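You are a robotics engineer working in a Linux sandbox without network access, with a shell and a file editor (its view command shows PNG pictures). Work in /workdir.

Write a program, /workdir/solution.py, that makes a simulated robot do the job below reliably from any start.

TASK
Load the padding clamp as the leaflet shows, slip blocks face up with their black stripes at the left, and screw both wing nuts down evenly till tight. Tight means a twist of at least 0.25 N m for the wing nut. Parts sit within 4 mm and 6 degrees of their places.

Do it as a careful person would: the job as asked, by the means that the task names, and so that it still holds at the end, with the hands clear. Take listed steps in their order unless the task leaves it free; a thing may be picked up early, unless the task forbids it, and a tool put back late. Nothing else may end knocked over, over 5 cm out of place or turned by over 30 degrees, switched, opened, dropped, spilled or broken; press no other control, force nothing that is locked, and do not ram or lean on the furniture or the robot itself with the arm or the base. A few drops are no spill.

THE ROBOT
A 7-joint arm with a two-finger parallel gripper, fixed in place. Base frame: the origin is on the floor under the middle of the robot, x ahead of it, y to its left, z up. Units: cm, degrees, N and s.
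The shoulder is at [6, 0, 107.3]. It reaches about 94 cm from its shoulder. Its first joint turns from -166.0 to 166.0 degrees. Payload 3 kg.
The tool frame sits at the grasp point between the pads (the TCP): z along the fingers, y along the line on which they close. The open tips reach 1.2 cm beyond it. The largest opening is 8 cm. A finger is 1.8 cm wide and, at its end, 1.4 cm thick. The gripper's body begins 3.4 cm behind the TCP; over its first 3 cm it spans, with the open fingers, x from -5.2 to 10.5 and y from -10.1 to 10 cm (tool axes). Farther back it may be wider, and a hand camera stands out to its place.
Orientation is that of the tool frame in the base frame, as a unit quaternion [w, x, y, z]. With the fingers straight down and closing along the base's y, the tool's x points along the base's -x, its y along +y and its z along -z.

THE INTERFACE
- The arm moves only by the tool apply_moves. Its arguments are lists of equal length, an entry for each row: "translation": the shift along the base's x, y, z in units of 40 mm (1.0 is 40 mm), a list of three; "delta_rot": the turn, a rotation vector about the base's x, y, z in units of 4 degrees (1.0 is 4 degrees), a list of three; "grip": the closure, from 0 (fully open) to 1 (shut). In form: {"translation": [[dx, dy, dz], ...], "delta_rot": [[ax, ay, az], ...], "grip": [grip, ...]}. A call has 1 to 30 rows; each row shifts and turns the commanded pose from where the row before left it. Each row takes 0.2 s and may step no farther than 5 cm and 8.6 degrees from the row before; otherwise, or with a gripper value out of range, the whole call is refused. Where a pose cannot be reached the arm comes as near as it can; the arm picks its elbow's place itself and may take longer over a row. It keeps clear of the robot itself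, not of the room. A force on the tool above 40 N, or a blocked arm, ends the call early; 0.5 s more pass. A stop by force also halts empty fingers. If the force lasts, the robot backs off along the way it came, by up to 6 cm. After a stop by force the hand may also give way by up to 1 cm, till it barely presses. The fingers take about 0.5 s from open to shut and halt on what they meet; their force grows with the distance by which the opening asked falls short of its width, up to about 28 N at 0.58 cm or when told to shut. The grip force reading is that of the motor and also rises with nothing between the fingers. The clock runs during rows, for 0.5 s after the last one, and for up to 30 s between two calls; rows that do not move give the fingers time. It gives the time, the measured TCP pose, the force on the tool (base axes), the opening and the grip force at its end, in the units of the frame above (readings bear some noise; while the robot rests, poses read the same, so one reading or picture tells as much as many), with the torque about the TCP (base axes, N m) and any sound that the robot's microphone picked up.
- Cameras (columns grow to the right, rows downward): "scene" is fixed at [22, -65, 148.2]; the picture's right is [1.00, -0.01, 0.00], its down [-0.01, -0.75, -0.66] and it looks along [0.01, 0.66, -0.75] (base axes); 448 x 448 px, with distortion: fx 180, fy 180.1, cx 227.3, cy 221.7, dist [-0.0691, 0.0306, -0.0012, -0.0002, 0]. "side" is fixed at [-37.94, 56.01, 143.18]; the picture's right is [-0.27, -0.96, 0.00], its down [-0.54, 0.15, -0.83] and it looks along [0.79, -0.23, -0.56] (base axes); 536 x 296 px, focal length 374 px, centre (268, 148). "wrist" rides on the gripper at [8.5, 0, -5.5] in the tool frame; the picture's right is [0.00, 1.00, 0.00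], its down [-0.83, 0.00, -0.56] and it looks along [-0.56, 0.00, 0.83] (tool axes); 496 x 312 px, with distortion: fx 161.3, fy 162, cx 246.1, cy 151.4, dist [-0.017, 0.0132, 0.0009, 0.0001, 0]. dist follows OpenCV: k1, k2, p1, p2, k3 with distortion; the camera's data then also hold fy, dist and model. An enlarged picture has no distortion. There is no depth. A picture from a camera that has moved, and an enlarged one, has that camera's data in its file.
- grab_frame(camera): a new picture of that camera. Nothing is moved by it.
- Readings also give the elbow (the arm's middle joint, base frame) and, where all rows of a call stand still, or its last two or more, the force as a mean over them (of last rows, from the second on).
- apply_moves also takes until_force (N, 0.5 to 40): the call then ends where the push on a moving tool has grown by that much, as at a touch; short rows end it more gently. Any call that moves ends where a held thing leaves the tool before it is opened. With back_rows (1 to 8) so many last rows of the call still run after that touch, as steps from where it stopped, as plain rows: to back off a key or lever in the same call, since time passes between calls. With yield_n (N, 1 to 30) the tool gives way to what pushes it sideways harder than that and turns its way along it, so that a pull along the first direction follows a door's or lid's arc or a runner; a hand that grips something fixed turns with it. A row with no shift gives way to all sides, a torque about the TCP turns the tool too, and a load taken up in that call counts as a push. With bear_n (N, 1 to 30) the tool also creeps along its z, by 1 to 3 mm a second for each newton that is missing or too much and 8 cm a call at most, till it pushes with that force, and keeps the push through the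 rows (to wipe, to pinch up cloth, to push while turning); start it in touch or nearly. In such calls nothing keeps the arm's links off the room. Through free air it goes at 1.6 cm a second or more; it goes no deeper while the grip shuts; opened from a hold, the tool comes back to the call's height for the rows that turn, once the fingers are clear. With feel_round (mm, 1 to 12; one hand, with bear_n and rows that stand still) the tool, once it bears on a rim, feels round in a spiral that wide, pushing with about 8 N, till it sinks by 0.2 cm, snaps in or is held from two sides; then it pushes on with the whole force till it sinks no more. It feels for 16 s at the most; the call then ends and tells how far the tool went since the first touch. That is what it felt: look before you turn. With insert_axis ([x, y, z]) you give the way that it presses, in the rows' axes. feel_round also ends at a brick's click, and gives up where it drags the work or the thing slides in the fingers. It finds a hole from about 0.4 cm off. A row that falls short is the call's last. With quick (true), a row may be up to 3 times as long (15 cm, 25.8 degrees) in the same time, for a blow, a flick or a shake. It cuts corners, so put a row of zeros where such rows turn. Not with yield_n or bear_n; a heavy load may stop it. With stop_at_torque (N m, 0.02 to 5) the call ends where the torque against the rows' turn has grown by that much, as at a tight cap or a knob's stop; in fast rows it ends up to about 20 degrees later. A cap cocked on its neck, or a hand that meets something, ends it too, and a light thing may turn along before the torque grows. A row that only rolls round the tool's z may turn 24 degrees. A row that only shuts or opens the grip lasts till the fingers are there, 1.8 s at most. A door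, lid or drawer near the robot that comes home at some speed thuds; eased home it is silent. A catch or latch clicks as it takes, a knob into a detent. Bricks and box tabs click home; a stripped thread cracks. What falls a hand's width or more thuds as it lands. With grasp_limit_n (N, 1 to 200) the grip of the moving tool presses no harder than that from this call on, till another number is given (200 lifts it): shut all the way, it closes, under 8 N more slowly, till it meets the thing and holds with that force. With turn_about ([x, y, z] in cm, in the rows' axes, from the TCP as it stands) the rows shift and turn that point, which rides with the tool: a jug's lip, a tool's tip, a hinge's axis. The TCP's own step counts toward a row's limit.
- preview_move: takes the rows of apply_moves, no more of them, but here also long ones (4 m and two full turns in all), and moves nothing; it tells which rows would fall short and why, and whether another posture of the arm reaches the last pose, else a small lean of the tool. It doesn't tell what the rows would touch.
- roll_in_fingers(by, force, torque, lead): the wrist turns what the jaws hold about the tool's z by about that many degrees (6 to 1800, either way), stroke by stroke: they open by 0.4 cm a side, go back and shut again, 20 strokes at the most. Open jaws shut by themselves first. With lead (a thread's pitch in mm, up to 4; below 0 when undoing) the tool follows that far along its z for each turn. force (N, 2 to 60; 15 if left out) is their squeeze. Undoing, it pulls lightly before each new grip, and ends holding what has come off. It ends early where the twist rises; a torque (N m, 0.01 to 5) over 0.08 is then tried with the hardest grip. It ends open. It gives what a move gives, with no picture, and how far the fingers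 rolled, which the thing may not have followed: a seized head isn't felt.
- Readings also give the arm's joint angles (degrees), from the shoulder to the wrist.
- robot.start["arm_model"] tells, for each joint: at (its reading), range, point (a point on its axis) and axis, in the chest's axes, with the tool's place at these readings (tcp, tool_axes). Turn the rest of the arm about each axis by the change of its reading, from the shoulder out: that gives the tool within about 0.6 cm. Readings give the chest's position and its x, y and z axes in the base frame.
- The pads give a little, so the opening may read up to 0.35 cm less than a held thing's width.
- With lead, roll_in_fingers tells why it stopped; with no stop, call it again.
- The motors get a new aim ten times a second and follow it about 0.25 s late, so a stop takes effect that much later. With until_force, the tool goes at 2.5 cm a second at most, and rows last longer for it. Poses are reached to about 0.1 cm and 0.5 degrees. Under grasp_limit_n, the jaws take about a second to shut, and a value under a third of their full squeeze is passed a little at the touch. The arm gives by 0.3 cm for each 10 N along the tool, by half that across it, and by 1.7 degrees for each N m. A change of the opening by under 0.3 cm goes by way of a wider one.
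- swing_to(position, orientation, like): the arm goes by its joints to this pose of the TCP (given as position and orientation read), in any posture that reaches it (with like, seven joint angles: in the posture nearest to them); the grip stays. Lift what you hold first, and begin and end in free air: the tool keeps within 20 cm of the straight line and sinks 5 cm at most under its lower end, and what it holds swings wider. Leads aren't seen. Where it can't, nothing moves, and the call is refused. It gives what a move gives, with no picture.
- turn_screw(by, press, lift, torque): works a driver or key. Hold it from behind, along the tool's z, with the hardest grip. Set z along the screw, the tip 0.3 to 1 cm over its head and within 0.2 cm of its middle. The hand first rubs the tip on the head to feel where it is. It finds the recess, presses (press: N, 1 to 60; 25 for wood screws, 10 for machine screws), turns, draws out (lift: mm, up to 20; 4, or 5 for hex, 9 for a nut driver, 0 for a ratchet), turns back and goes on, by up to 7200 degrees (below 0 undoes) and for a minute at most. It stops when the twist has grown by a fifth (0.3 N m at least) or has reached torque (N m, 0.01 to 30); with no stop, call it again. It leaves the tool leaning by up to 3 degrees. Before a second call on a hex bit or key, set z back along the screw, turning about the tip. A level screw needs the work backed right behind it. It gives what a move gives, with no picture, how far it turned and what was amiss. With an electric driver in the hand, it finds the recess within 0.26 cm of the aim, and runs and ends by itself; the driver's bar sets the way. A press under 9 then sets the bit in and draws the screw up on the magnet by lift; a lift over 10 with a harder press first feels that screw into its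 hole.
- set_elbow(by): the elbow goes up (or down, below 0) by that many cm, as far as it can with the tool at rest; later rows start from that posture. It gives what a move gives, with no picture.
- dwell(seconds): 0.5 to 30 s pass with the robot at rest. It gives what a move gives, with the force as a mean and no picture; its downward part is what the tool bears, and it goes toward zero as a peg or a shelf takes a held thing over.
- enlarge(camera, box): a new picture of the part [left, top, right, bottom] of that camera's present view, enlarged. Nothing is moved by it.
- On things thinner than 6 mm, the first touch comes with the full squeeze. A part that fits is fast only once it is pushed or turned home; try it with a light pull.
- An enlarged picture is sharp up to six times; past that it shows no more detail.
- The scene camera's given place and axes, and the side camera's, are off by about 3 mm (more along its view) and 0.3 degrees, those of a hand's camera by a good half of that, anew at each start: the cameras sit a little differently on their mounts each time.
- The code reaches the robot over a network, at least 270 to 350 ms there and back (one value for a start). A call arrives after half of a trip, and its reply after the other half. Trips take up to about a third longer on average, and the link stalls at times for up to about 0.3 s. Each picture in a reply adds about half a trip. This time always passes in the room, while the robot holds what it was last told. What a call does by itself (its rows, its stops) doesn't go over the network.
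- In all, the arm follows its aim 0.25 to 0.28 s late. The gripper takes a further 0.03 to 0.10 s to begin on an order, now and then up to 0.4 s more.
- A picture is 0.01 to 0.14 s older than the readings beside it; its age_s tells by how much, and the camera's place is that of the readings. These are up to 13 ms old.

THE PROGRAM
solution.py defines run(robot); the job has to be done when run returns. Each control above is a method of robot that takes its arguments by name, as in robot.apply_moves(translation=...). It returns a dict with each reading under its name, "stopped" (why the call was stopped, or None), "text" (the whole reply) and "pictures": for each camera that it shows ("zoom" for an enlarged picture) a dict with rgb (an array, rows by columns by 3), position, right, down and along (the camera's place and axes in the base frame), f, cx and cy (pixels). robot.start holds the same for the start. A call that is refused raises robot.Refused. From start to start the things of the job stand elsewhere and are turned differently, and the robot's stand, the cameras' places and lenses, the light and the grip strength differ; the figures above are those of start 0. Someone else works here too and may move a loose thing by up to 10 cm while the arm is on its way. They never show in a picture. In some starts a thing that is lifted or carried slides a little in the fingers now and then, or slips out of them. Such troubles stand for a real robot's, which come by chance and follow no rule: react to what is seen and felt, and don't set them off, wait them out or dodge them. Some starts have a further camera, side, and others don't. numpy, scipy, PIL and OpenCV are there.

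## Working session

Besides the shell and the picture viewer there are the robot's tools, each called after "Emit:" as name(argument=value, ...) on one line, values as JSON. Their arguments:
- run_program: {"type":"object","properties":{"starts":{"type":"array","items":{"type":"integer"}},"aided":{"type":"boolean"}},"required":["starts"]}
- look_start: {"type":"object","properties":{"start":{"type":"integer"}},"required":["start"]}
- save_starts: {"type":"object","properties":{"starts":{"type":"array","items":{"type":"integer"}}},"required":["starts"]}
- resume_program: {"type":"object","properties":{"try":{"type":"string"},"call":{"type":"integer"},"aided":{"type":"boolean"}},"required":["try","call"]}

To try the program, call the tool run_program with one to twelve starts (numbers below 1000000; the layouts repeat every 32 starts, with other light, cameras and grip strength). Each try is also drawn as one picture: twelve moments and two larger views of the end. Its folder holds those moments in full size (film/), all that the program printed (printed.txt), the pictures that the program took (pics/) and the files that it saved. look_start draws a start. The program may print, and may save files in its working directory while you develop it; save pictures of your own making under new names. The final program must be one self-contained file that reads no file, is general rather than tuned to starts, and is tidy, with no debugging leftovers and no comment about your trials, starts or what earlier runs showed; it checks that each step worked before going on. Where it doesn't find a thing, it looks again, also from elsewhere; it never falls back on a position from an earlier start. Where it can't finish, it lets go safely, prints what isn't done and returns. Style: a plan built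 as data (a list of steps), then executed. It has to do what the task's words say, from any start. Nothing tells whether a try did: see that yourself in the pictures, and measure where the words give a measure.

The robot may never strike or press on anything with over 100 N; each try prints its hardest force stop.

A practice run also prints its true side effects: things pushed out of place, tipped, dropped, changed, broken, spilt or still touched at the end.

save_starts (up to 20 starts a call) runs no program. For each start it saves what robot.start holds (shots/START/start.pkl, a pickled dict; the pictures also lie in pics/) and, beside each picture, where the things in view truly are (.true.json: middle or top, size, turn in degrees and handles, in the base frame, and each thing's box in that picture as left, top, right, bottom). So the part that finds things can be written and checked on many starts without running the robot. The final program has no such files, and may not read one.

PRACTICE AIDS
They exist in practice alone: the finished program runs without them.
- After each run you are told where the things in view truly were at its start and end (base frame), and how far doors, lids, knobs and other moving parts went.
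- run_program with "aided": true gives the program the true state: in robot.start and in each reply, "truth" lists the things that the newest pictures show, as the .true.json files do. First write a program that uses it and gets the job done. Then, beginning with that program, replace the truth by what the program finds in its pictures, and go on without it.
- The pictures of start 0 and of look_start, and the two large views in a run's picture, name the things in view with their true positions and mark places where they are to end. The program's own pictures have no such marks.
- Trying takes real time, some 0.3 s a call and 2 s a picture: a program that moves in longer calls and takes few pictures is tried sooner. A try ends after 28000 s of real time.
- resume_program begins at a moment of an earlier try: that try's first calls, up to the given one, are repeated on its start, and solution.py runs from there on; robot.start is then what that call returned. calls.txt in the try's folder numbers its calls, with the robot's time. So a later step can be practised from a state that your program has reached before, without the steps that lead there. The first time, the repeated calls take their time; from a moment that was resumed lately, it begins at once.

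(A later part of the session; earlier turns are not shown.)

```bash
cd /workdir && ls -la . src dev && cat src/a_geometry.py src/b_things.py
```

```text
.:
total 40
drwxr-xr-x  9 agent agent 4096 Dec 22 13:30 .
drwxr-xr-x 22 root  root  4096 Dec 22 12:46 ..
drwxr-xr-x  2 agent agent 4096 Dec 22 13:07 __pycache__
drwxr-xr-x  2 agent agent 4096 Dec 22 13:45 dev
drwxr-xr-x  2 agent agent 4096 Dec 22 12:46 pics
drwxr-xr-x 53 agent agent 4096 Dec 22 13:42 runs
drwxr-xr-x 34 agent agent 4096 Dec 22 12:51 shots
-rw-r--r--  1 agent agent 3444 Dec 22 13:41 solution.py
drwxr-xr-x  2 agent agent 4096 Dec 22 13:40 src
drwxr-xr-x  3 agent agent 4096 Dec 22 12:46 start0

dev:
total 16880
drwxr-xr-x 2 agent agent    4096 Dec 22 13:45 .
drwxr-xr-x 9 agent agent    4096 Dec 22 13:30 ..
-rw-r--r-- 1 agent agent    7998 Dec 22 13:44 cal.pkl
-rw-r--r-- 1 agent agent    1050 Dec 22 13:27 chk.py
-rw-r--r-- 1 agent agent    3762 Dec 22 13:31 collect.py
-rw-r--r-- 1 agent agent     331 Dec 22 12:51 common.py
-rw-r--r-- 1 agent agent    2095 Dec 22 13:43 data.py
-rw-r--r-- 1 agent agent     865 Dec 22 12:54 hand.py
-rw-r--r-- 1 agent agent    1936 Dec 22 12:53 lib0.py
-rw-r--r-- 1 agent agent    3139 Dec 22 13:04 lib1.py
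-rw-r--r-- 1 agent agent 1193259 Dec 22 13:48 m1.png
-rw-r--r-- 1 agent agent 1784169 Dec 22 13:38 m2.png
-rw-r--r-- 1 agent agent 2828667 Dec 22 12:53 m3.png
-rw-r--r-- 1 agent agent    1531 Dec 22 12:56 meas.py
-rw-r--r-- 1 agent agent     679 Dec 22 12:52 mont.py
-rw-r--r-- 1 agent agent 1429505 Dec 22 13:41 obs.pkl
-rw-r--r-- 1 agent agent     189 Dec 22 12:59 pp.sh
-rw-r--r-- 1 agent agent     410 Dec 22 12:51 sheet.py
-rw-r--r-- 1 agent agent 3715724 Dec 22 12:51 sheet_a.png
-rw-r--r-- 1 agent agent 3689342 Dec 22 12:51 sheet_b.png
-rw-r--r-- 1 agent agent 2499277 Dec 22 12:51 sheet_c.png
-rw-r--r-- 1 agent agent    1504 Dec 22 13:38 t1.py
-rw-r--r-- 1 agent agent    1405 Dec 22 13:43 t2.py
-rw-r--r-- 1 agent agent     689 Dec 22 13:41 t3.py
-rw-r--r-- 1 agent agent    2151 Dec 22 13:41 t4.py
-rw-r--r-- 1 agent agent    2056 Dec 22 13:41 t5.py
-rw-r--r-- 1 agent agent    1167 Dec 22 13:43 t6.py
-rw-r--r-- 1 agent agent    2854 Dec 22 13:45 t7.py
-rw-r--r-- 1 agent agent     871 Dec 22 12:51 tab.py
-rw-r--r-- 1 agent agent   24787 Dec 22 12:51 tab.txt
-rw-r--r-- 1 agent agent    3295 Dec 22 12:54 tri.py

src:
total 32
drwxr-xr-x 2 agent agent 4096 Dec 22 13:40 .
drwxr-xr-x 9 agent agent 4096 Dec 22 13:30 ..
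-rw-r--r-- 1 agent agent 3701 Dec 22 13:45 a_geometry.py
-rw-r--r-- 1 agent agent 5067 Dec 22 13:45 b_things.py
-rw-r--r-- 1 agent agent 8243 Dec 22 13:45 c_vision.py
"""Load the padding clamp and screw both wing nuts down.

Lengths are in cm and angles in degrees. A pose is [x, y, z, yaw, pitch, roll].
Bench frame: origin on the table under the clamp's middle, x to the right, y to the back, z up.
Hand frame: origin at the TCP, z up towards the wrist, y along the jaws, the camera at -x.
A box is the 4 x 4 matrix that maps the cube from -1 to 1 onto it.
"""
from contextlib import suppress
from dataclasses import dataclass, field
from itertools import product

import cv2
import numpy as np
from numpy.linalg import inv, norm
from scipy.ndimage import gaussian_filter1d
from scipy.spatial.transform import Rotation


class Trouble(Exception):
    """Something did not go as planned."""


# ---------------------------------------------------------------- geometry

def pose(x=0.0, y=0.0, z=0.0, yaw=0.0, pitch=0.0, roll=0.0):
    return np.array([x, y, z, yaw, pitch, roll], float)


def wrap(angle, near=0.0, period=360.0):
    return (angle - near + period / 2) % period - period / 2 + near


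def matrix(poses):
    poses = np.asarray(poses, float)
    flat = poses.reshape(-1, 6)
    frames = np.tile(np.eye(4), (len(flat), 1, 1))
    frames[:, :3, :3] = Rotation.from_euler('ZYX', flat[:, 3:], degrees=True).as_matrix()
    frames[:, :3, 3] = flat[:, :3]
    return frames.reshape(poses.shape[:-1] + (4, 4))


def frame(*values, **named):
    return matrix(pose(*values, **named))


def pose_of(frames, near=0.0):
    flat = frames.reshape(-1, 4, 4)
    turns = flat[:, :3, :3]
    angles = np.degrees([np.arctan2(turns[:, 1, 0], turns[:, 0, 0]),
                         np.arcsin(np.clip(-turns[:, 2, 0], -1, 1)),
                         np.arctan2(turns[:, 2, 1], turns[:, 2, 2])])
    angles[0] = wrap(angles[0], near)
    return np.c_[flat[:, :3, 3], angles.T].reshape(frames.shape[:-2] + (6,))


def moved(by, points):
    return np.asarray(points) @ by[:3, :3].T + by[:3, 3]


def unit(vectors):
    return vectors / np.maximum(norm(vectors, axis=-1, keepdims=True), 1e-9)


def dot(first, second):
    return np.sum(first * second, axis=-1)


def span(extent):
    """An interval, given by its ends or by its half width about zero."""
    return sorted(extent) if isinstance(extent, tuple) else (-extent, extent)


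def boxes(*extents):
    ends = np.array([[span(side) for side in extent] for extent in extents], float)
    result = np.tile(np.eye(4), (len(ends), 1, 1))
    result[:, :3, 3] = ends.mean(-1)
    result[:, range(3), range(3)] = np.diff(ends)[..., 0] / 2
    return result


def corners(solids):
    return np.concatenate([moved(box, list(product((-1, 1), repeat=3))) for box in solids])


def gaps(first, second):
    """Separation of boxes, pair by pair, along their best separating axis."""
    one, other = (np.swapaxes(box[:, :3, :3], 1, 2) for box in (first, second))
    crossed = np.cross(one[:, :, None], other[:, None, :]).reshape(-1, 9, 3)
    axes = unit(np.concatenate([one, other, crossed], axis=1) + 1e-7)
    apart = np.abs(dot(axes, (first - second)[:, None, :3, 3]))
    for box in (first, second):
        apart -= np.abs(axes @ box[:, :3, :3]).sum(-1)
    return apart.max(-1)


def hidden(eye, points, solids):
    """Which points have one of the boxes between them and the eye."""
    blocked = np.zeros(len(points), bool)
    targets = points + 0.12 * unit(eye - points)
    for inward in inv(solids):
        start = moved(inward, eye)
        way = moved(inward, targets) - start + 1e-9
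        low, high = (-1 - start) / way, (1 - start) / way
        enter, leave = np.minimum(low, high).max(1), np.maximum(low, high).min(1)
        blocked |= (enter < leave) & (enter < 1) & (leave > 0)
    return blocked


# ---------------------------------------------------------------- the things

# Kinds of edge: against the background, bright to the left, a thin dark line, any change.
OUTLINE, STEP, LINE, CREASE = range(4)
TABLE_COLOUR = (190, 187, 190)
PAPER = {'yellow': (222, 222, 138), 'pink': (197, 159, 175),
         'white': (205, 209, 213), 'green': (162, 198, 160)}
LAYER = 1.6
GUIDE_TOP = 9.1
STUD_X, STUD_TOP = 9.8, 11.8
BAR_TOP = 6 * LAYER + 1.4
LEAFLET_FACE = frame(y=7.3, z=0.3, roll=60)


def edges(path, kind, radius=0.0, spacing=0.35):
    """Rows of point, tangent, kind and rounding radius along a path."""
    rows = []
    for start, end in zip(np.array(path[:-1], float), np.array(path[1:], float)):
        count = max(1, round(norm(end - start) / spacing))
        rows += [[*(start + (end - start) * (i + 0.5) / count), *unit(end - start), kind, radius]
                 for i in range(count)]
    return np.array(rows)


def rectangle(x, y, z):
    (left, right), (front, back) = span(x), span(y)
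    return [(left, front, z), (right, front, z), (right, back, z), (left, back, z), (left, front, z)]


def circle(x, radius, z):
    return [(x + radius * np.cos(a), radius * np.sin(a), z) for a in np.linspace(0, 2 * np.pi, 33)]


def outline(solids, radius=0.0):
    """Every edge of the boxes, both ways round; a view picks those that it sees as the outline."""
    rows = []
    for box in solids:
        core = box @ np.diag([*(1 - radius / norm(box[:3, :3], axis=0)), 1])
        for start, end in product(product((-1, 1), repeat=3), repeat=2):
            if np.count_nonzero(np.subtract(start, end)) == 1:
                rows.append(edges(moved(core, [start, end]), OUTLINE, radius))
    return np.concatenate(rows)


@dataclass(eq=False)
class Shape:
    solids: np.ndarray
    edges: np.ndarray
    top: float = 0.0                            # height of the face that is seen from above
    paint: list = field(default_factory=list)   # that face as (polygon, colour), from the ground up
    period: float = 180.0                       # the turn after which it looks the same


def slab(length, width, height, colour, marks=(), paint=(), period=180.0):
    solids = boxes((length / 2, width / 2, (0, height)))
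    ground = [(rectangle(length / 2 + 0.9, width / 2 + 0.9, 0), TABLE_COLOUR),
              (rectangle(length / 2, width / 2, 0), colour)]
    return Shape(solids, np.concatenate([outline(solids), *marks]), height, ground + list(paint), period)


def slip_block(colour):
    stripe = rectangle((-6.4, -5.2), 2.5, LAYER)
    marks = [edges(rectangle(7, 2.7, LAYER), STEP), edges(stripe[::-1], STEP, spacing=0.2)]
    marks += [edges([(-2, y, LAYER), (6.3, y, LAYER)], LINE) for y in (0.24, -0.86, -1.96)]
    paint = [(stripe, (50, 50, 50)),
             (rectangle((-4.15, 1.55), (1.55, 2.25), 0), np.multiply(colour, 0.7)),
             (rectangle((2.9, 6.4), (1.55, 2.25), 0), np.multiply(colour, (1, 0.75, 0.75)))]
    return slab(14, 5.4, LAYER, colour, marks, paint, period=360.0)


def clamp_bar():
    holes = [circle(x, 0.52, 1.4) for x in (-STUD_X, STUD_X)]
    return slab(23.2, 2.8, 1.4, (122, 86, 60), [edges(hole[::-1], CREASE) for hole in holes],
                [(hole, (45, 35, 30)) for hole in holes])


def wing_nut():
    profile = [(0.85, 1.3), (1.4, 2.05), (1.85, 2.05), (2.07, 1.8), (2.07, 1.35), (1.6, 0.7)]
    wings = [edges([(side * x, y, z) for x, z in profile], CREASE, spacing=0.12)
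             for side, y in product((-1, 1), (-0.2, 0.2))]
    hole, hub = circle(0, 0.43, 1.1), circle(0, 0.8, 1.1)
    return Shape(boxes((0.9, 0.9, (0, 1.1)), (2.07, 0.2, (0.3, 2.05))),
                 np.concatenate([edges(hole[::-1], STEP), edges(hub, STEP), *wings]), 1.1,
                 [(circle(0, 1.15, 0), (140,) * 3), (hub, (220,) * 3), (hole, (40,) * 3)])


def padding_clamp():
    base = boxes((12, 4.5, (0, LAYER)))
    walls = boxes(*[((side * 7.1, side * 7.42), 3.2, (LAYER, GUIDE_TOP)) for side in (-1, 1)],
                  *[((side * 5.6, side * 7.1), (lip * 2.87, lip * 3.22), (LAYER, GUIDE_TOP))
                    for side, lip in product((-1, 1), repeat=2)])
    studs = boxes(*[((x - 0.4, x + 0.4), 0.4, (LAYER, STUD_TOP)) for x in (-STUD_X, STUD_X)])
    return Shape(np.concatenate([base, walls, studs]), np.concatenate([outline(base, 0.28), outline(walls, 0.08)]),
                 LAYER, [(rectangle(13.5, 6, 0), TABLE_COLOUR), (rectangle(12, 4.5, 0), (62, 68, 76))])


def leaflet():
    card, foot = boxes((21, (0, 30.2), (-0.3, 0))), boxes((21, (7.4, 26.5), (0, 0.3)))
    rim, panel = rectangle(21, (0, 30.2), 0), rectangle((1.0, 19.3), (1.2, 8.05), 0)
    return Shape(np.concatenate([LEAFLET_FACE @ card, foot]),
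                 np.concatenate([edges(moved(LEAFLET_FACE, rim), CREASE, spacing=0.8),
                                 edges(moved(LEAFLET_FACE, panel[::-1]), STEP)]))


BLOCKS = {name: slip_block(colour) for name, colour in PAPER.items()}
BOARD = slab(14, 5.4, LAYER, (175, 143, 98))
BAR, NUT, CLAMP, LEAFLET = clamp_bar(), wing_nut(), padding_clamp(), leaflet()
```

```bash
cd /workdir && cat src/c_vision.py
```

```text
# ---------------------------------------------------------------- seeing

@dataclass(eq=False)
class View:
    """An enlarged picture of the hand camera."""
    rgb: np.ndarray
    focal: float
    centre: np.ndarray
    camera: np.ndarray   # the camera's frame: x right, y down, z ahead
    blinds: np.ndarray   # boxes that block the sight

    @property
    def eye(self):
        return self.camera[:3, 3]

    def pixels(self, points):
        local = moved(inv(self.camera), points)
        return local[..., :2] / np.maximum(local[..., 2:], 0.01) * self.focal + self.centre

    def colours(self, points):
        return cv2.remap(self.rgb, self.pixels(points).astype(np.float32), None,
                         cv2.INTER_LINEAR, borderMode=cv2.BORDER_REPLICATE)

    def sees(self, points):
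        pixels = self.pixels(points)
        framed = np.all((pixels > 2) & (pixels < np.subtract(self.rgb.shape[1::-1], 3)), axis=1)
        return framed & ~hidden(self.eye, points, self.blinds)


def tones(rgb):
    """Brightness and two hues, in which light and colour cast are mere offsets."""
    red, green, blue = np.moveaxis(np.log(np.asarray(rgb, np.float32) + 30), -1, 0)
    return np.stack([(red + green + blue) / 3, 3 * (red - green), 2 * (green - blue)], axis=-1)


def search(view, shape, middle, radius, scale, yaws, count=1):
    """Match the shape's paint against a plan of the table round `middle`: a list of (score, frame)."""
    ticks = np.arange(-radius, radius, 1 / scale)
    grid = np.stack([*np.meshgrid(ticks, ticks), np.full((len(ticks),) * 2, shape.top)], axis=-1) + middle
    seen = view.sees(grid.reshape(-1, 3)).reshape(grid.shape[:2])
    plan = cv2.GaussianBlur(tones(view.colours(grid)), (0, 0), 0.8)
    plan += np.random.default_rng(0).normal(0, 0.03, plan.shape).astype(np.float32)
    half = int(norm(np.array(shape.paint[0][0])[:, :2], axis=1).max() * scale) + 1
    size = 2 * half + 1
    scores = []
    for yaw in yaws:
        canvas = np.full((4 * size, 4 * size, 4), (*shape.paint[0][1], 0), np.float32)
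        for polygon, colour in shape.paint:
            ring = moved(frame(yaw=yaw), polygon)[:, :2] * 4 * scale + 2 * size - 0.5
            cv2.fillPoly(canvas, [np.int32(ring.round())], (*map(float, colour), 1.0))
        canvas = cv2.resize(canvas, (size, size), interpolation=cv2.INTER_AREA)
        pattern = cv2.GaussianBlur(tones(canvas[..., :3]), (0, 0), 0.8)
        scores.append(cv2.matchTemplate(plan, pattern, cv2.TM_CCOEFF_NORMED, mask=np.uint8(canvas[..., 3] > 0.5)))
    inner = np.s_[half:-half, half:-half]
    places, scores = grid[inner], np.nan_to_num(scores) * seen[inner]
    found = []
    for _ in range(count):
        turn, row, column = np.unravel_index(scores.argmax(), scores.shape)
        found.append((scores[turn, row, column], frame(*places[row, column, :2], middle[2], yaws[turn])))
        scores[:, norm(places - places[row, column], axis=-1) < 2.5] = 0
    return found


def visible_edges(view, shape, placed):
    """Edge points in sight, with the direction across each edge and its kind."""
    points = moved(placed, shape.edges[:, :3])
    across = unit(np.cross(points - view.eye, shape.edges[:, 3:6] @ placed[:3, :3].T))
    points += shape.edges[:, 7:] * across
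    kinds, solids = shape.edges[:, 6].astype(int), placed @ shape.solids
    beside = points + (0.03 + 0.45 * shape.edges[:, 7:]) * across
    masked = (kinds == OUTLINE) & hidden(view.eye, beside + 30 * unit(beside - view.eye), solids)
    keep = view.sees(points) & ~masked
    return points[keep], across[keep], kinds[keep]


def trace(view, shape, placed, reach):
    """Look for each edge within `reach` of where it should be.

    Gives the points, the directions across, the offsets found, their trust and a pixel's size there.
    """
    points, across, kinds = visible_edges(view, shape, placed)
    if len(points) < 10:
        raise Trouble('a thing is out of sight')
    pixel = 0.01 / norm(view.pixels(points + 0.01 * across) - view.pixels(points), axis=1)
    extent = max(2.5, reach / np.median(pixel))
    steps = np.arange(-round(2 * extent) - 5, round(2 * extent) + 6) / 2
    profile = view.colours(points[:, None] + (pixel[:, None] * steps)[..., None] * across[:, None])
    change = 2 * norm(gaussian_filter1d(profile, 1.6, axis=1, order=1), axis=2) / np.sqrt(3)
    fall = -2 * gaussian_filter1d(profile.max(2), 1.6, axis=1, order=1)
    dip = -3 * np.gradient(fall, axis=1)
    strength = np.choose(kinds[:, None], [change, fall, dip, change])
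    peaks = (strength >= np.roll(strength, 1, 1)) & (strength > np.roll(strength, -1, 1)) & (abs(steps) <= extent)
    rating = np.where(peaks, strength, 0) * (1 - 0.5 * (steps / extent) ** 2)
    index, best = np.arange(len(points)), rating.argmax(1)
    before, peak, after = (strength[index, np.clip(best + k, 0, len(steps) - 1)] for k in (-1, 0, 1))
    shift = np.clip((after - before) / (4 * np.maximum(2 * peak - before - after, 1e-6)), -0.5, 0.5)
    trust = np.clip((rating[index, best] - 2) / 6, 0, 1)
    return points, across, (steps[best] + shift) * pixel, trust, pixel


def levers(about, points, across):
    """How far each edge moves across itself for a small change of the pose of the frame `about`."""
    points, across = moved(inv(about), points), across @ about[:3, :3]
    return np.c_[across, np.radians(np.cross(points, across))[:, ::-1]]


def solve(rows, offsets, trust, pixel, freedom, drift, reach):
    """Robust step of the unknowns, whose total `drift` is expected to stay within about `freedom`."""
    stiffness = 1 / np.maximum(freedom, 1e-5) ** 2
    step = np.zeros(len(drift))
    for share in (1, 0.6, 0.4, 0.25, 0.15, 0.1, 0.1):
        misfit = (offsets - rows @ step) / np.maximum(share * reach, pixel)
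        weighted = rows.T * trust / (1 + misfit ** 2) ** 2 / (1.5 * pixel) ** 2
        step = np.linalg.solve(weighted @ rows + np.diag(stiffness), weighted @ offsets - stiffness * drift)
    return step


def narrowing(reach):
    return reach * np.array([1, 1, 0.6, 0.3, 0.15, 0, 0])


def agreement(view, shape, placed):
    """The share of the edges that lie where they should."""
    _, _, offsets, trust, pixel = trace(view, shape, placed, 0)
    return np.mean(trust * np.exp(-(offsets / np.maximum(1.5 * pixel, 0.06)) ** 2 / 2))


def fit(view, shape, placed, freedom, reach):
    """Draw a shape onto its edges in the picture: its frame and how well it agrees."""
    drift = np.zeros(6)
    for width in narrowing(reach):
        points, across, *found = trace(view, shape, placed, width)
        step = solve(levers(placed, points, across), *found, freedom, drift, width)
        placed, drift = placed @ matrix(step), drift + step
    return placed, agreement(view, shape, placed)


def best_fit(view, shape, guesses, freedom, reach):
    best = guesses[0], 0.0
    for guess in guesses:
        with suppress(Trouble):
            best = max(best, fit(view, shape, guess, freedom, reach), key=lambda result: result[1])
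    return best


def hue(view, points):
    points = points[view.sees(points)]
    if not len(points):
        raise Trouble('a thing is out of sight')
    return np.median(tones(view.colours(points[None]))[0, :, 1:], axis=0)


def spread(box):
    """Points over the top of a box."""
    return moved(box, list(product(np.linspace(-0.9, 0.9, 15), np.linspace(-0.8, 0.8, 7), [1])))


def calibrate(views):
    """Fit the clamp and the error of the camera's mount to views from all round."""
    freedom = np.r_[pose(2, 2, 0, 3), pose(0.15, 0.15, 0.25, 0.1, 0.1, 0.1)]
    placed, mount, drift = np.eye(4), np.eye(4), np.zeros(12)
    for width in narrowing(0.8):
        data = []
        for view in views:
            points, across, *found = trace(view, CLAMP, placed, width)
            data.append([np.c_[levers(placed, points, across), -levers(view.camera, points, across)], *found])
        step = solve(*map(np.concatenate, zip(*data)), freedom, drift, width)
        placed, mount, drift = placed @ matrix(step[:6]), mount @ matrix(step[6:]), drift + step
        for view in views:
            view.camera = view.camera @ matrix(step[6:])
    return placed, mount, min(agreement(view, CLAMP, placed) for view in views)
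```

```bash
cd /workdir && cat dev/data.py dev/collect.py dev/t7.py dev/t2.py; cat runs/023_start19/solution.py
```

```text
import pickle,glob,re,cv2,numpy as np
def load_src(*names):
    g={}
    for f in sorted(glob.glob('/workdir/src/*.py')):
        if not names or any(f.split('/')[-1].startswith(n) for n in names): exec(compile(open(f).read(),f,'exec'),g)
    return g
def sets():
    out={}
    for f in sorted(glob.glob('/workdir/runs/0[12][0189]_*/rec.pkl')): out[int(re.search(r'start(\d+)',f)[1])]=f
    return dict(sorted(out.items()))
def load(s):
    d=pickle.load(open(sets()[s],'rb'))
    for r in d['rec']: r['cam']['rgb']=cv2.imdecode(r['cam']['png'],1)
    return d
def camT(c):
    T=np.eye(4); T[:3,:]=np.c_[c['right'],c['down'],c['along'],c['position']]; return T
def sheet(ims,cols,out):
    h=max(i.shape[0] for i in ims);w=max(i.shape[1] for i in ims)
    ims=[np.pad(np.clip(i,0,255).astype(np.uint8),((0,h-i.shape[0]),(0,w-i.shape[1]),(0,0))) for i in ims]
    while len(ims)%cols: ims.append(ims[0]*0)
    cv2.imwrite(out,np.vstack([np.hstack(ims[i:i+cols]) for i in range(0,len(ims),cols)])[...,::-1])
NOM=np.array([[0,.8267,.5626,-8.5],[1,0,0,0],[0,.5626,-.8267,5.5],[0,0,0,1]])
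def mkview(g,r,B,mount=np.eye(4),extra=None):
    c=r['cam']; w=r['width']/2; Bi=np.linalg.inv(B)
    bl=Bi@r['hand']@g['boxes']((2.3,10.3,(3.2,11)),*[b for s in(-1,1) for b in((1.05,(s*(w-.15),s*(w+1.55)),1.35),(1.2,(s*(w+.2),s*(w+2.7)),(1,3.4)))])
    if extra is not None: bl=np.concatenate([bl,extra])
    return g['View'](c['rgb'].astype(np.float32),c['f'],np.array([c['cx'],c['cy']])-.5,Bi@r['hand']@NOM@mount,bl)
def draw(g,v,items,sc=2):
    im=cv2.resize(np.clip(v.rgb,0,255).astype(np.uint8),None,fx=sc,fy=sc,interpolation=cv2.INTER_CUBIC)
    for shape,T in items:
        try: P,A,o,t,px=g['trace'](v,shape,T,0)
        except Exception: continue
        for p,ok in zip(v.pixels(P),(abs(o)<1.2*px)&(t>.3)): cv2.circle(im,tuple(np.round((p+.5)*sc-.5).astype(int).tolist()),1,(0,255,0) if ok else (255,0,0),-1)
    return im[::-1,::-1]
def exactB(B):
    B=B.copy(); k=5/2**.5
    if abs(B[0,0]-.7071)<.01:
        for i,o in enumerate((33.375,30.547)): B[i,3]=o+k*round((B[i,3]-o)/k)
    return B
import pickle, cv2, numpy as np
from scipy.spatial.transform import Rotation
def matrix(p):
    T=np.eye(4); T[:3,:3]=Rotation.from_euler('ZYX',p[3:],degrees=True).as_matrix(); T[:3,3]=p[:3]; return T
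def wrap(a,c=0): return (a-c+180)%360-180+c
FLIP=np.diag([-1.,1,-1])
class A:
    def __init__(s,r): s.r=r; s.B=matrix([0,0,76,0,0,0]); s.l=r.start; s.rec=[]; s.truth={}
    def hand(s):
        T=np.eye(4); T[:3,:3]=Rotation.from_quat(s.l['orientation'],scalar_first=True).as_matrix()@FLIP; T[:3,3]=s.l['position']; return T
    def pose(s):
        T=np.linalg.inv(s.B)@s.hand(); e=Rotation.from_matrix(T[:3,:3]).as_euler('ZYX',degrees=True)
        p=s.l['position']; by=np.degrees(np.arctan2(s.B[1,0],s.B[0,0]))
        e[0]=wrap(e[0],np.degrees(np.arctan2(p[1],p[0]-6))-s.l['joint angles'][6]-by); return np.r_[T[:3,3],e]
    def go(s,q):
        p=s.pose(); q=np.array(q,float); n=int(max(1,np.ceil(np.linalg.norm((q-p)[:3])/4),np.ceil(np.abs(q-p)[3:].sum()/8)))
        Ts=[s.B@matrix(x) for x in np.linspace(p,q,n+1)]
        tr=[list((b[:3,3]-a[:3,3])/4) for a,b in zip(Ts,Ts[1:])]+[[0,0,0]]*2; ro=[list(Rotation.from_matrix(b[:3,:3]@a[:3,:3].T).as_rotvec(degrees=True)/4) for a,b in zip(Ts,Ts[1:])]+[[0,0,0]]*2
        for k in range(0,len(tr),30):
            s.l=s.r.apply_moves(translation=tr[k:k+30],delta_rot=ro[k:k+30],grip=[0]*len(tr[k:k+30]))
        e=s.pose()-q
        if s.l['stopped'] or np.abs(e).max()>1.5: print('short',q,e,s.l['stopped'])
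    def snap(s,tag,box):
        r=s.r.enlarge(camera='wrist',box=[float(b) for b in box]); c=dict(r['pictures']['zoom']); c['png']=cv2.imencode('.png',c.pop('rgb'))[1]
        for t in r['truth']: s.truth[(t['name'],tuple(t['centre']))]=t
        s.rec.append(dict(tag=tag,cam=c,hand=s.hand(),width=s.l['gripper_width'],truth=r['truth'],box=box))
    def zoom(s,tag,P):
        cam=s.hand()@np.array([[0,.8267,.5626,-8.5],[1,0,0,0],[0,.5626,-.8267,5.5],[0,0,0,1]])
        Q=(np.c_[P,np.ones(len(P))]@(np.linalg.inv(cam)@s.B).T)[:,:3]; uv=Q[:,:2]/Q[:,2:]*161.5+[246.1,151.4]
        lo=np.clip(uv.min(0),0,[496,312]); hi=np.clip(uv.max(0),0,[496,312])
        if (hi-lo).min()>10: s.snap(tag,[*lo,*hi])
def aim(P,yaw,pitch,d,bearing=20):
    R=matrix([0,0,0,yaw,pitch,0])[:3,:3]; b=np.radians(bearing)
    return np.r_[np.array(P)-R@(np.array([-8.5,0,5.5])+d*np.array([np.sin(b),0,-np.cos(b)])),yaw,pitch,0]
def corners(c,h): return np.array(c)+np.array([[i,j,k] for i in(-1,1) for j in(-1,1) for k in(-1,1)])*h
def run(robot):
    a=A(robot); p=a.pose(); az=np.degrees(np.arctan2(p[1],p[0]-6)); p[2]=42; a.go(p)
    for z in (az,az-45,az+45):
        a.go([6+42*np.cos(np.radians(z)),42*np.sin(np.radians(z)),42,z,0,0]); a.snap('survey',[60,0,436,236])
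    c=[t for t in a.truth.values() if t['name']=='padding clamp'][0]
    a.B=matrix([*c['centre'][:2],76,c['yaw'],0,0])
    a.go([0,-12,42,90,0,0]); a.snap('front',[60,0,436,236]); a.zoom('clamp0',corners([0,0,5],[15,7,6]))
    for yaw,pitch,d,b in [(90,-15,26,20),(0,20,25,20),(90,15,24,15),(180,20,25,20),(250,10,24,15)]:
        a.go(aim([0,0,3],yaw,pitch,d,b)); a.zoom('clamp',np.r_[corners([0,0,.8],[13,5.5,.8]),corners([0,0,9],[11,4,3])])
    for yaw,u in ((90,-31),(90,0),(90,31)):
        a.go(aim([u,2,0],yaw,0,46,20)); a.zoom('over',corners([u,3,0],[24,22,0])); a.snap('wide',[60,0,436,236])
        for t in list(a.truth.values()):
            q=(np.linalg.inv(a.B)@np.r_[t['centre'],1])[:3]
            if abs(q[0]-u)<15.5 and any(k in t['name'] for k in('slip block','pressing board','clamp bar','wing nut')):
                T=matrix([*q,t['yaw']-c['yaw'],0,0]); a.zoom(t['name'],corners([0,0,0],np.array(t['size'])/2+1.5)@T[:3,:3].T+q)
    pickle.dump(dict(rec=a.rec,B=a.B,truth=list(a.truth.values())),open('rec.pkl','wb'))
from data import *
import time,sys,collections
g=load_src('a','b','c'); globals().update(g); np.set_printoptions(precision=2,suppress=True,linewidth=200)
cal=pickle.load(open('cal.pkl','rb')); R=collections.defaultdict(list); F=collections.defaultdict(list); ims=[]
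SH={**{k+' slip block':v for k,v in BLOCKS.items()},'plywood pressing board':BOARD,'brown clamp bar':BAR,'wing nut':NUT}
if len(sys.argv)>1: SH={k:v for k,v in SH.items() if any(a in k for a in sys.argv[1:])}
for s in sets():
    if s in(19,25): continue
    d=load(s); B,M=cal[s]; B=exactB(d['B']); t0=time.time()
    tr=lambda t: inv(B)@frame(*t['centre'][:2],76,t['yaw'])
    L=tr([t for t in d['truth'] if t['name']=='leaflet'][0])@frame(y=-16.83)
    v=mkview(g,[r for r in d['rec'] if r['tag']=='over'][1],B,M,CLAMP.solids)
    T,q=best_fit(v,LEAFLET,[frame(x) for x in np.arange(-6,7,1.5)],pose(2,1,0,3),1.2); R['leaflet'].append([0,q,*pose_of(inv(L)@T)[[0,1,3]],0,0])
    table=hue(v,spread(boxes((25,(-15,5),0))[0]))
    for r,u in zip([r for r in d['rec'] if r['tag']=='over'],(-31,0,31)):
        bl=np.concatenate([CLAMP.solids,T@LEAFLET.solids]); v=mkview(g,r,B,M,bl)
        for name,sh in SH.items():
            trs=[tr(t) for t in r['truth'] if t['name']==name]
            if sh is NUT:
                v=mkview(g,r,B,M,np.concatenate([bl]+[tr(t)@(BAR if 'bar' in t['name'] else BOARD).solids for t in r['truth'] if any(k in t['name'] for k in('slip block','pressing board','clamp bar'))]))
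                C=search(v,sh,[u,3,0],26,7,[0],4)
            else: C=search(v,sh,[u,3,0],33,2.5,np.arange(0,sh.period,7.5))
            for sc,P in C:
                t=min(trs,key=lambda t:norm((t-P)[:2,3])); e=pose_of(inv(t)@P)
                if norm(e[:2])<1 and (sh is NUT or abs(wrap(e[3],0,sh.period))<8):
                    if abs(t[0,3]-u)>15.5: continue
                    zs=[mkview(g,z,B,M,bl) for z in d['rec'] if z['tag']==name]; z=min(zs,key=lambda z:norm(z.pixels(t[:3,3])-[248,156]))
                    if sh is NUT: Q,q=best_fit(z,sh,[P@frame(yaw=y) for y in range(0,180,15)],pose(1,1,0,20),.3)
                    else: Q,q=best_fit(z,sh,[P],pose(2,2,0,10),.55)
                    e=pose_of(inv(t)@Q); e[3]=wrap(e[3],0,sh.period); h=hue(z,spread(Q@sh.solids[0]))-table-(tones(sh.paint[1][1])-tones(TABLE_COLOUR))[1:]
                    R[name].append([sc,q,*(Q-t)[:2,3],e[3],*h])
                    if norm(e[:2])>.2 or abs(e[3])>(5 if sh is NUT else 1.2): print(s,name,sc,q,e[[0,1,3]]); ims.append(draw(g,z,[(sh,Q)],1))
                else: F[name].append((round(float(sc),2),s,*P[:2,3].round().tolist(),round(float(norm(e[:2])))))
print('time',time.time()-t0)
for k,a in R.items(): a=np.array(a); print(k,len(a),'\n min',a.min(0),'max',a.max(0),'\n mean',a.mean(0),'std',a.std(0),'\n false',sorted(F[k])[::-1][:4])
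if ims: sheet(ims[:12],3,'m1.png')
from data import *
import time,sys
g=load_src('a','b','c'); globals().update(g); np.set_printoptions(precision=2,suppress=True,linewidth=200)
cal={};ims=[];E=[]
for s in sets():
    d=load(s); B=exactB(d['B']); B0=frame(z=76); out=[]; t0=time.time()
    for r in d['rec']:
        if r['tag']!='survey': continue
        v=mkview(g,r,B0); mid=moved(inv(B0)@r['hand'],[12,0,0])*[1,1,0]; good=bad=(0,0)
        for sc,T in search(v,CLAMP,mid,50,1.5,range(0,180,5),8):
            try: T,q=fit(v,CLAMP,T,pose(3,3,0,8),2.5)
            except Trouble: continue
            e=pose_of(inv(B)@B0@T)
            if norm(e[:2])<1 and abs(wrap(e[3],0,180))<3: good=max(good,(q,sc))
            else: bad=max(bad,(q,sc))
        out.append('%.2f/%.2f x %.2f/%.2f |'%(*good,*bad))
    t1=time.time()
    vs=[mkview(g,r,B) for r in d['rec'] if r['tag']=='clamp']
    T,M,q=calibrate(vs); cal[s]=(B@T,M); E.append(np.r_[pose_of(T)[[0,1,3]],pose_of(M)])
    print(s,*out,pose_of(T)[[0,1,3]],'%.2f'%q)
    lf=[t for t in d['truth'] if t['name']=='leaflet'][0]; L=frame(*lf['centre'][:2],76,lf['yaw'])@frame(y=-16.83)
    if s in (3,9,23):
        v=mkview(g,[r for r in d['rec'] if r['tag']=='wide'][1],L@LEAFLET_FACE,M); X,Y=np.meshgrid(np.arange(-25,25,.1),np.arange(33,-3,-.1)); ims.append(v.colours(np.stack([X,Y,0*X],-1)))
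print(np.mean(E,0),np.std(E,0))
sheet(ims,3,'m1.png'); pickle.dump(cal,open('cal.pkl','wb'))
import pickle, cv2, numpy as np
from scipy.spatial.transform import Rotation
def matrix(p):
    T=np.eye(4); T[:3,:3]=Rotation.from_euler('ZYX',p[3:],degrees=True).as_matrix(); T[:3,3]=p[:3]; return T
def wrap(a,c=0): return (a-c+180)%360-180+c
FLIP=np.diag([-1.,1,-1])
class A:
    def __init__(s,r): s.r=r; s.B=matrix([0,0,76,0,0,0]); s.l=r.start; s.rec=[]; s.truth={}
    def hand(s):
        T=np.eye(4); T[:3,:3]=Rotation.from_quat(s.l['orientation'],scalar_first=True).as_matrix()@FLIP; T[:3,3]=s.l['position']; return T
    def pose(s):
        T=np.linalg.inv(s.B)@s.hand(); e=Rotation.from_matrix(T[:3,:3]).as_euler('ZYX',degrees=True)
        p=s.l['position']; by=np.degrees(np.arctan2(s.B[1,0],s.B[0,0]))
        e[0]=wrap(e[0],np.degrees(np.arctan2(p[1],p[0]-6))-s.l['joint angles'][6]-by); return np.r_[T[:3,3],e]
    def go(s,q):
        p=s.pose(); q=np.array(q,float); n=int(max(1,np.ceil(np.linalg.norm((q-p)[:3])/4),np.ceil(np.abs(q-p)[3:].sum()/8)))
        Ts=[s.B@matrix(x) for x in np.linspace(p,q,n+1)]
        tr=[list((b[:3,3]-a[:3,3])/4) for a,b in zip(Ts,Ts[1:])]+[[0,0,0]]*2; ro=[list(Rotation.from_matrix(b[:3,:3]@a[:3,:3].T).as_rotvec(degrees=True)/4) for a,b in zip(Ts,Ts[1:])]+[[0,0,0]]*2
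        for k in range(0,len(tr),30):
            s.l=s.r.apply_moves(translation=tr[k:k+30],delta_rot=ro[k:k+30],grip=[0]*len(tr[k:k+30]))
        e=s.pose()-q
        if s.l['stopped'] or np.abs(e).max()>1.5: print('short',q,e,s.l['stopped'])
    def snap(s,tag,box):
        r=s.r.enlarge(camera='wrist',box=[float(b) for b in box]); c=dict(r['pictures']['zoom']); c['png']=cv2.imencode('.png',c.pop('rgb'))[1]
        for t in r['truth']: s.truth[(t['name'],tuple(t['centre']))]=t
        s.rec.append(dict(tag=tag,cam=c,hand=s.hand(),width=s.l['gripper_width'],truth=r['truth'],box=box))
    def zoom(s,tag,P):
        cam=s.hand()@np.array([[0,.8267,.5626,-8.5],[1,0,0,0],[0,.5626,-.8267,5.5],[0,0,0,1]])
        Q=(np.c_[P,np.ones(len(P))]@(np.linalg.inv(cam)@s.B).T)[:,:3]; uv=Q[:,:2]/Q[:,2:]*161.5+[246.1,151.4]
        lo=np.clip(uv.min(0),0,[496,312]); hi=np.clip(uv.max(0),0,[496,312])
        if (hi-lo).min()>10: s.snap(tag,[*lo,*hi])
def aim(P,yaw,pitch,d,bearing=20):
    R=matrix([0,0,0,yaw,pitch,0])[:3,:3]; b=np.radians(bearing)
    return np.r_[np.array(P)-R@(np.array([-8.5,0,5.5])+d*np.array([np.sin(b),0,-np.cos(b)])),yaw,pitch,0]
def corners(c,h): return np.array(c)+np.array([[i,j,k] for i in(-1,1) for j in(-1,1) for k in(-1,1)])*h

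def unit(v): return v/np.linalg.norm(v)
def posture(T):
    S=np.array([6,0,107.3]); up=T[:3,2]; F=T[:3,3]+20.7*up-S; fore=unit(F*[1,1,0])
    for _ in range(8):
        e=unit(fore-(fore@up)*up); W=F-8.8*e; d=np.linalg.norm(W); az=np.arctan2(W[1],W[0]); pol=np.arccos(W[2]/d)
        a=pol-np.arccos((32.66**2+d*d-39.28**2)/(2*32.66*d))-np.radians(14.63); b=pol+np.arccos((39.28**2+d*d-32.66**2)/(2*39.28*d))+np.radians(12.13)
        fore=np.array([np.cos(az)*np.sin(b),np.sin(az)*np.sin(b),np.cos(b)])
    y4=np.array([-np.sin(az),np.cos(az),0]); y6=np.cross(up,e)
    return np.degrees([az,a,0,b-a,np.arctan2(np.cross(y4,y6)@fore,y4@y6),np.arccos(-fore@up),np.arctan2(e@T[:3,1],e@T[:3,0])])
def run(robot):
    a=A(robot)
    def show(t): print(t,np.round(a.pose(),1).tolist(),np.round(a.l['joint angles']).tolist(),np.round(posture(a.hand())).tolist(),a.l['time_s'])
    def fix():
        q=posture(a.hand()); q[6]=wrap(q[6],-45); a.l=robot.swing_to(position=a.l['position'],orientation=a.l['orientation'],like=q.tolist()); show('swing')
    def elb(): a.l=robot.set_elbow(by=20); show('elbow')
    p=a.pose(); az=np.degrees(np.arctan2(p[1],p[0]-6)); p[2]=42; a.go(p); show('up')
    for z in (az,az-45):
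        a.go([6+42*np.cos(np.radians(z)),42*np.sin(np.radians(z)),42,z,0,0]); show('go')
    elb(); fix()
    a.B=matrix([51.1,41.2,76,-45,0,0])
    for q in [(0,-12,42,90,0,0),(6,0,20,0,20,0),(-6,0,20,180,20,0),(-25,-5,15,180,20,0),(0,0,18,0,20,0),(25,-8,15,0,12,0),(0,0,18,180,12,0),(33,12,15,90,0,0),(0,0,18,0,0,0),(-35,10,15,90,0,0),(-10,0,18,270,0,0),(-10,0,18,0,0,0),(-10,0,18,180,0,0),(-10,0,18,0,0,0)]:
        a.go(q); show('go')
    elb(); fix(); print({k:v for k,v in a.l.items() if k not in robot.start})
```

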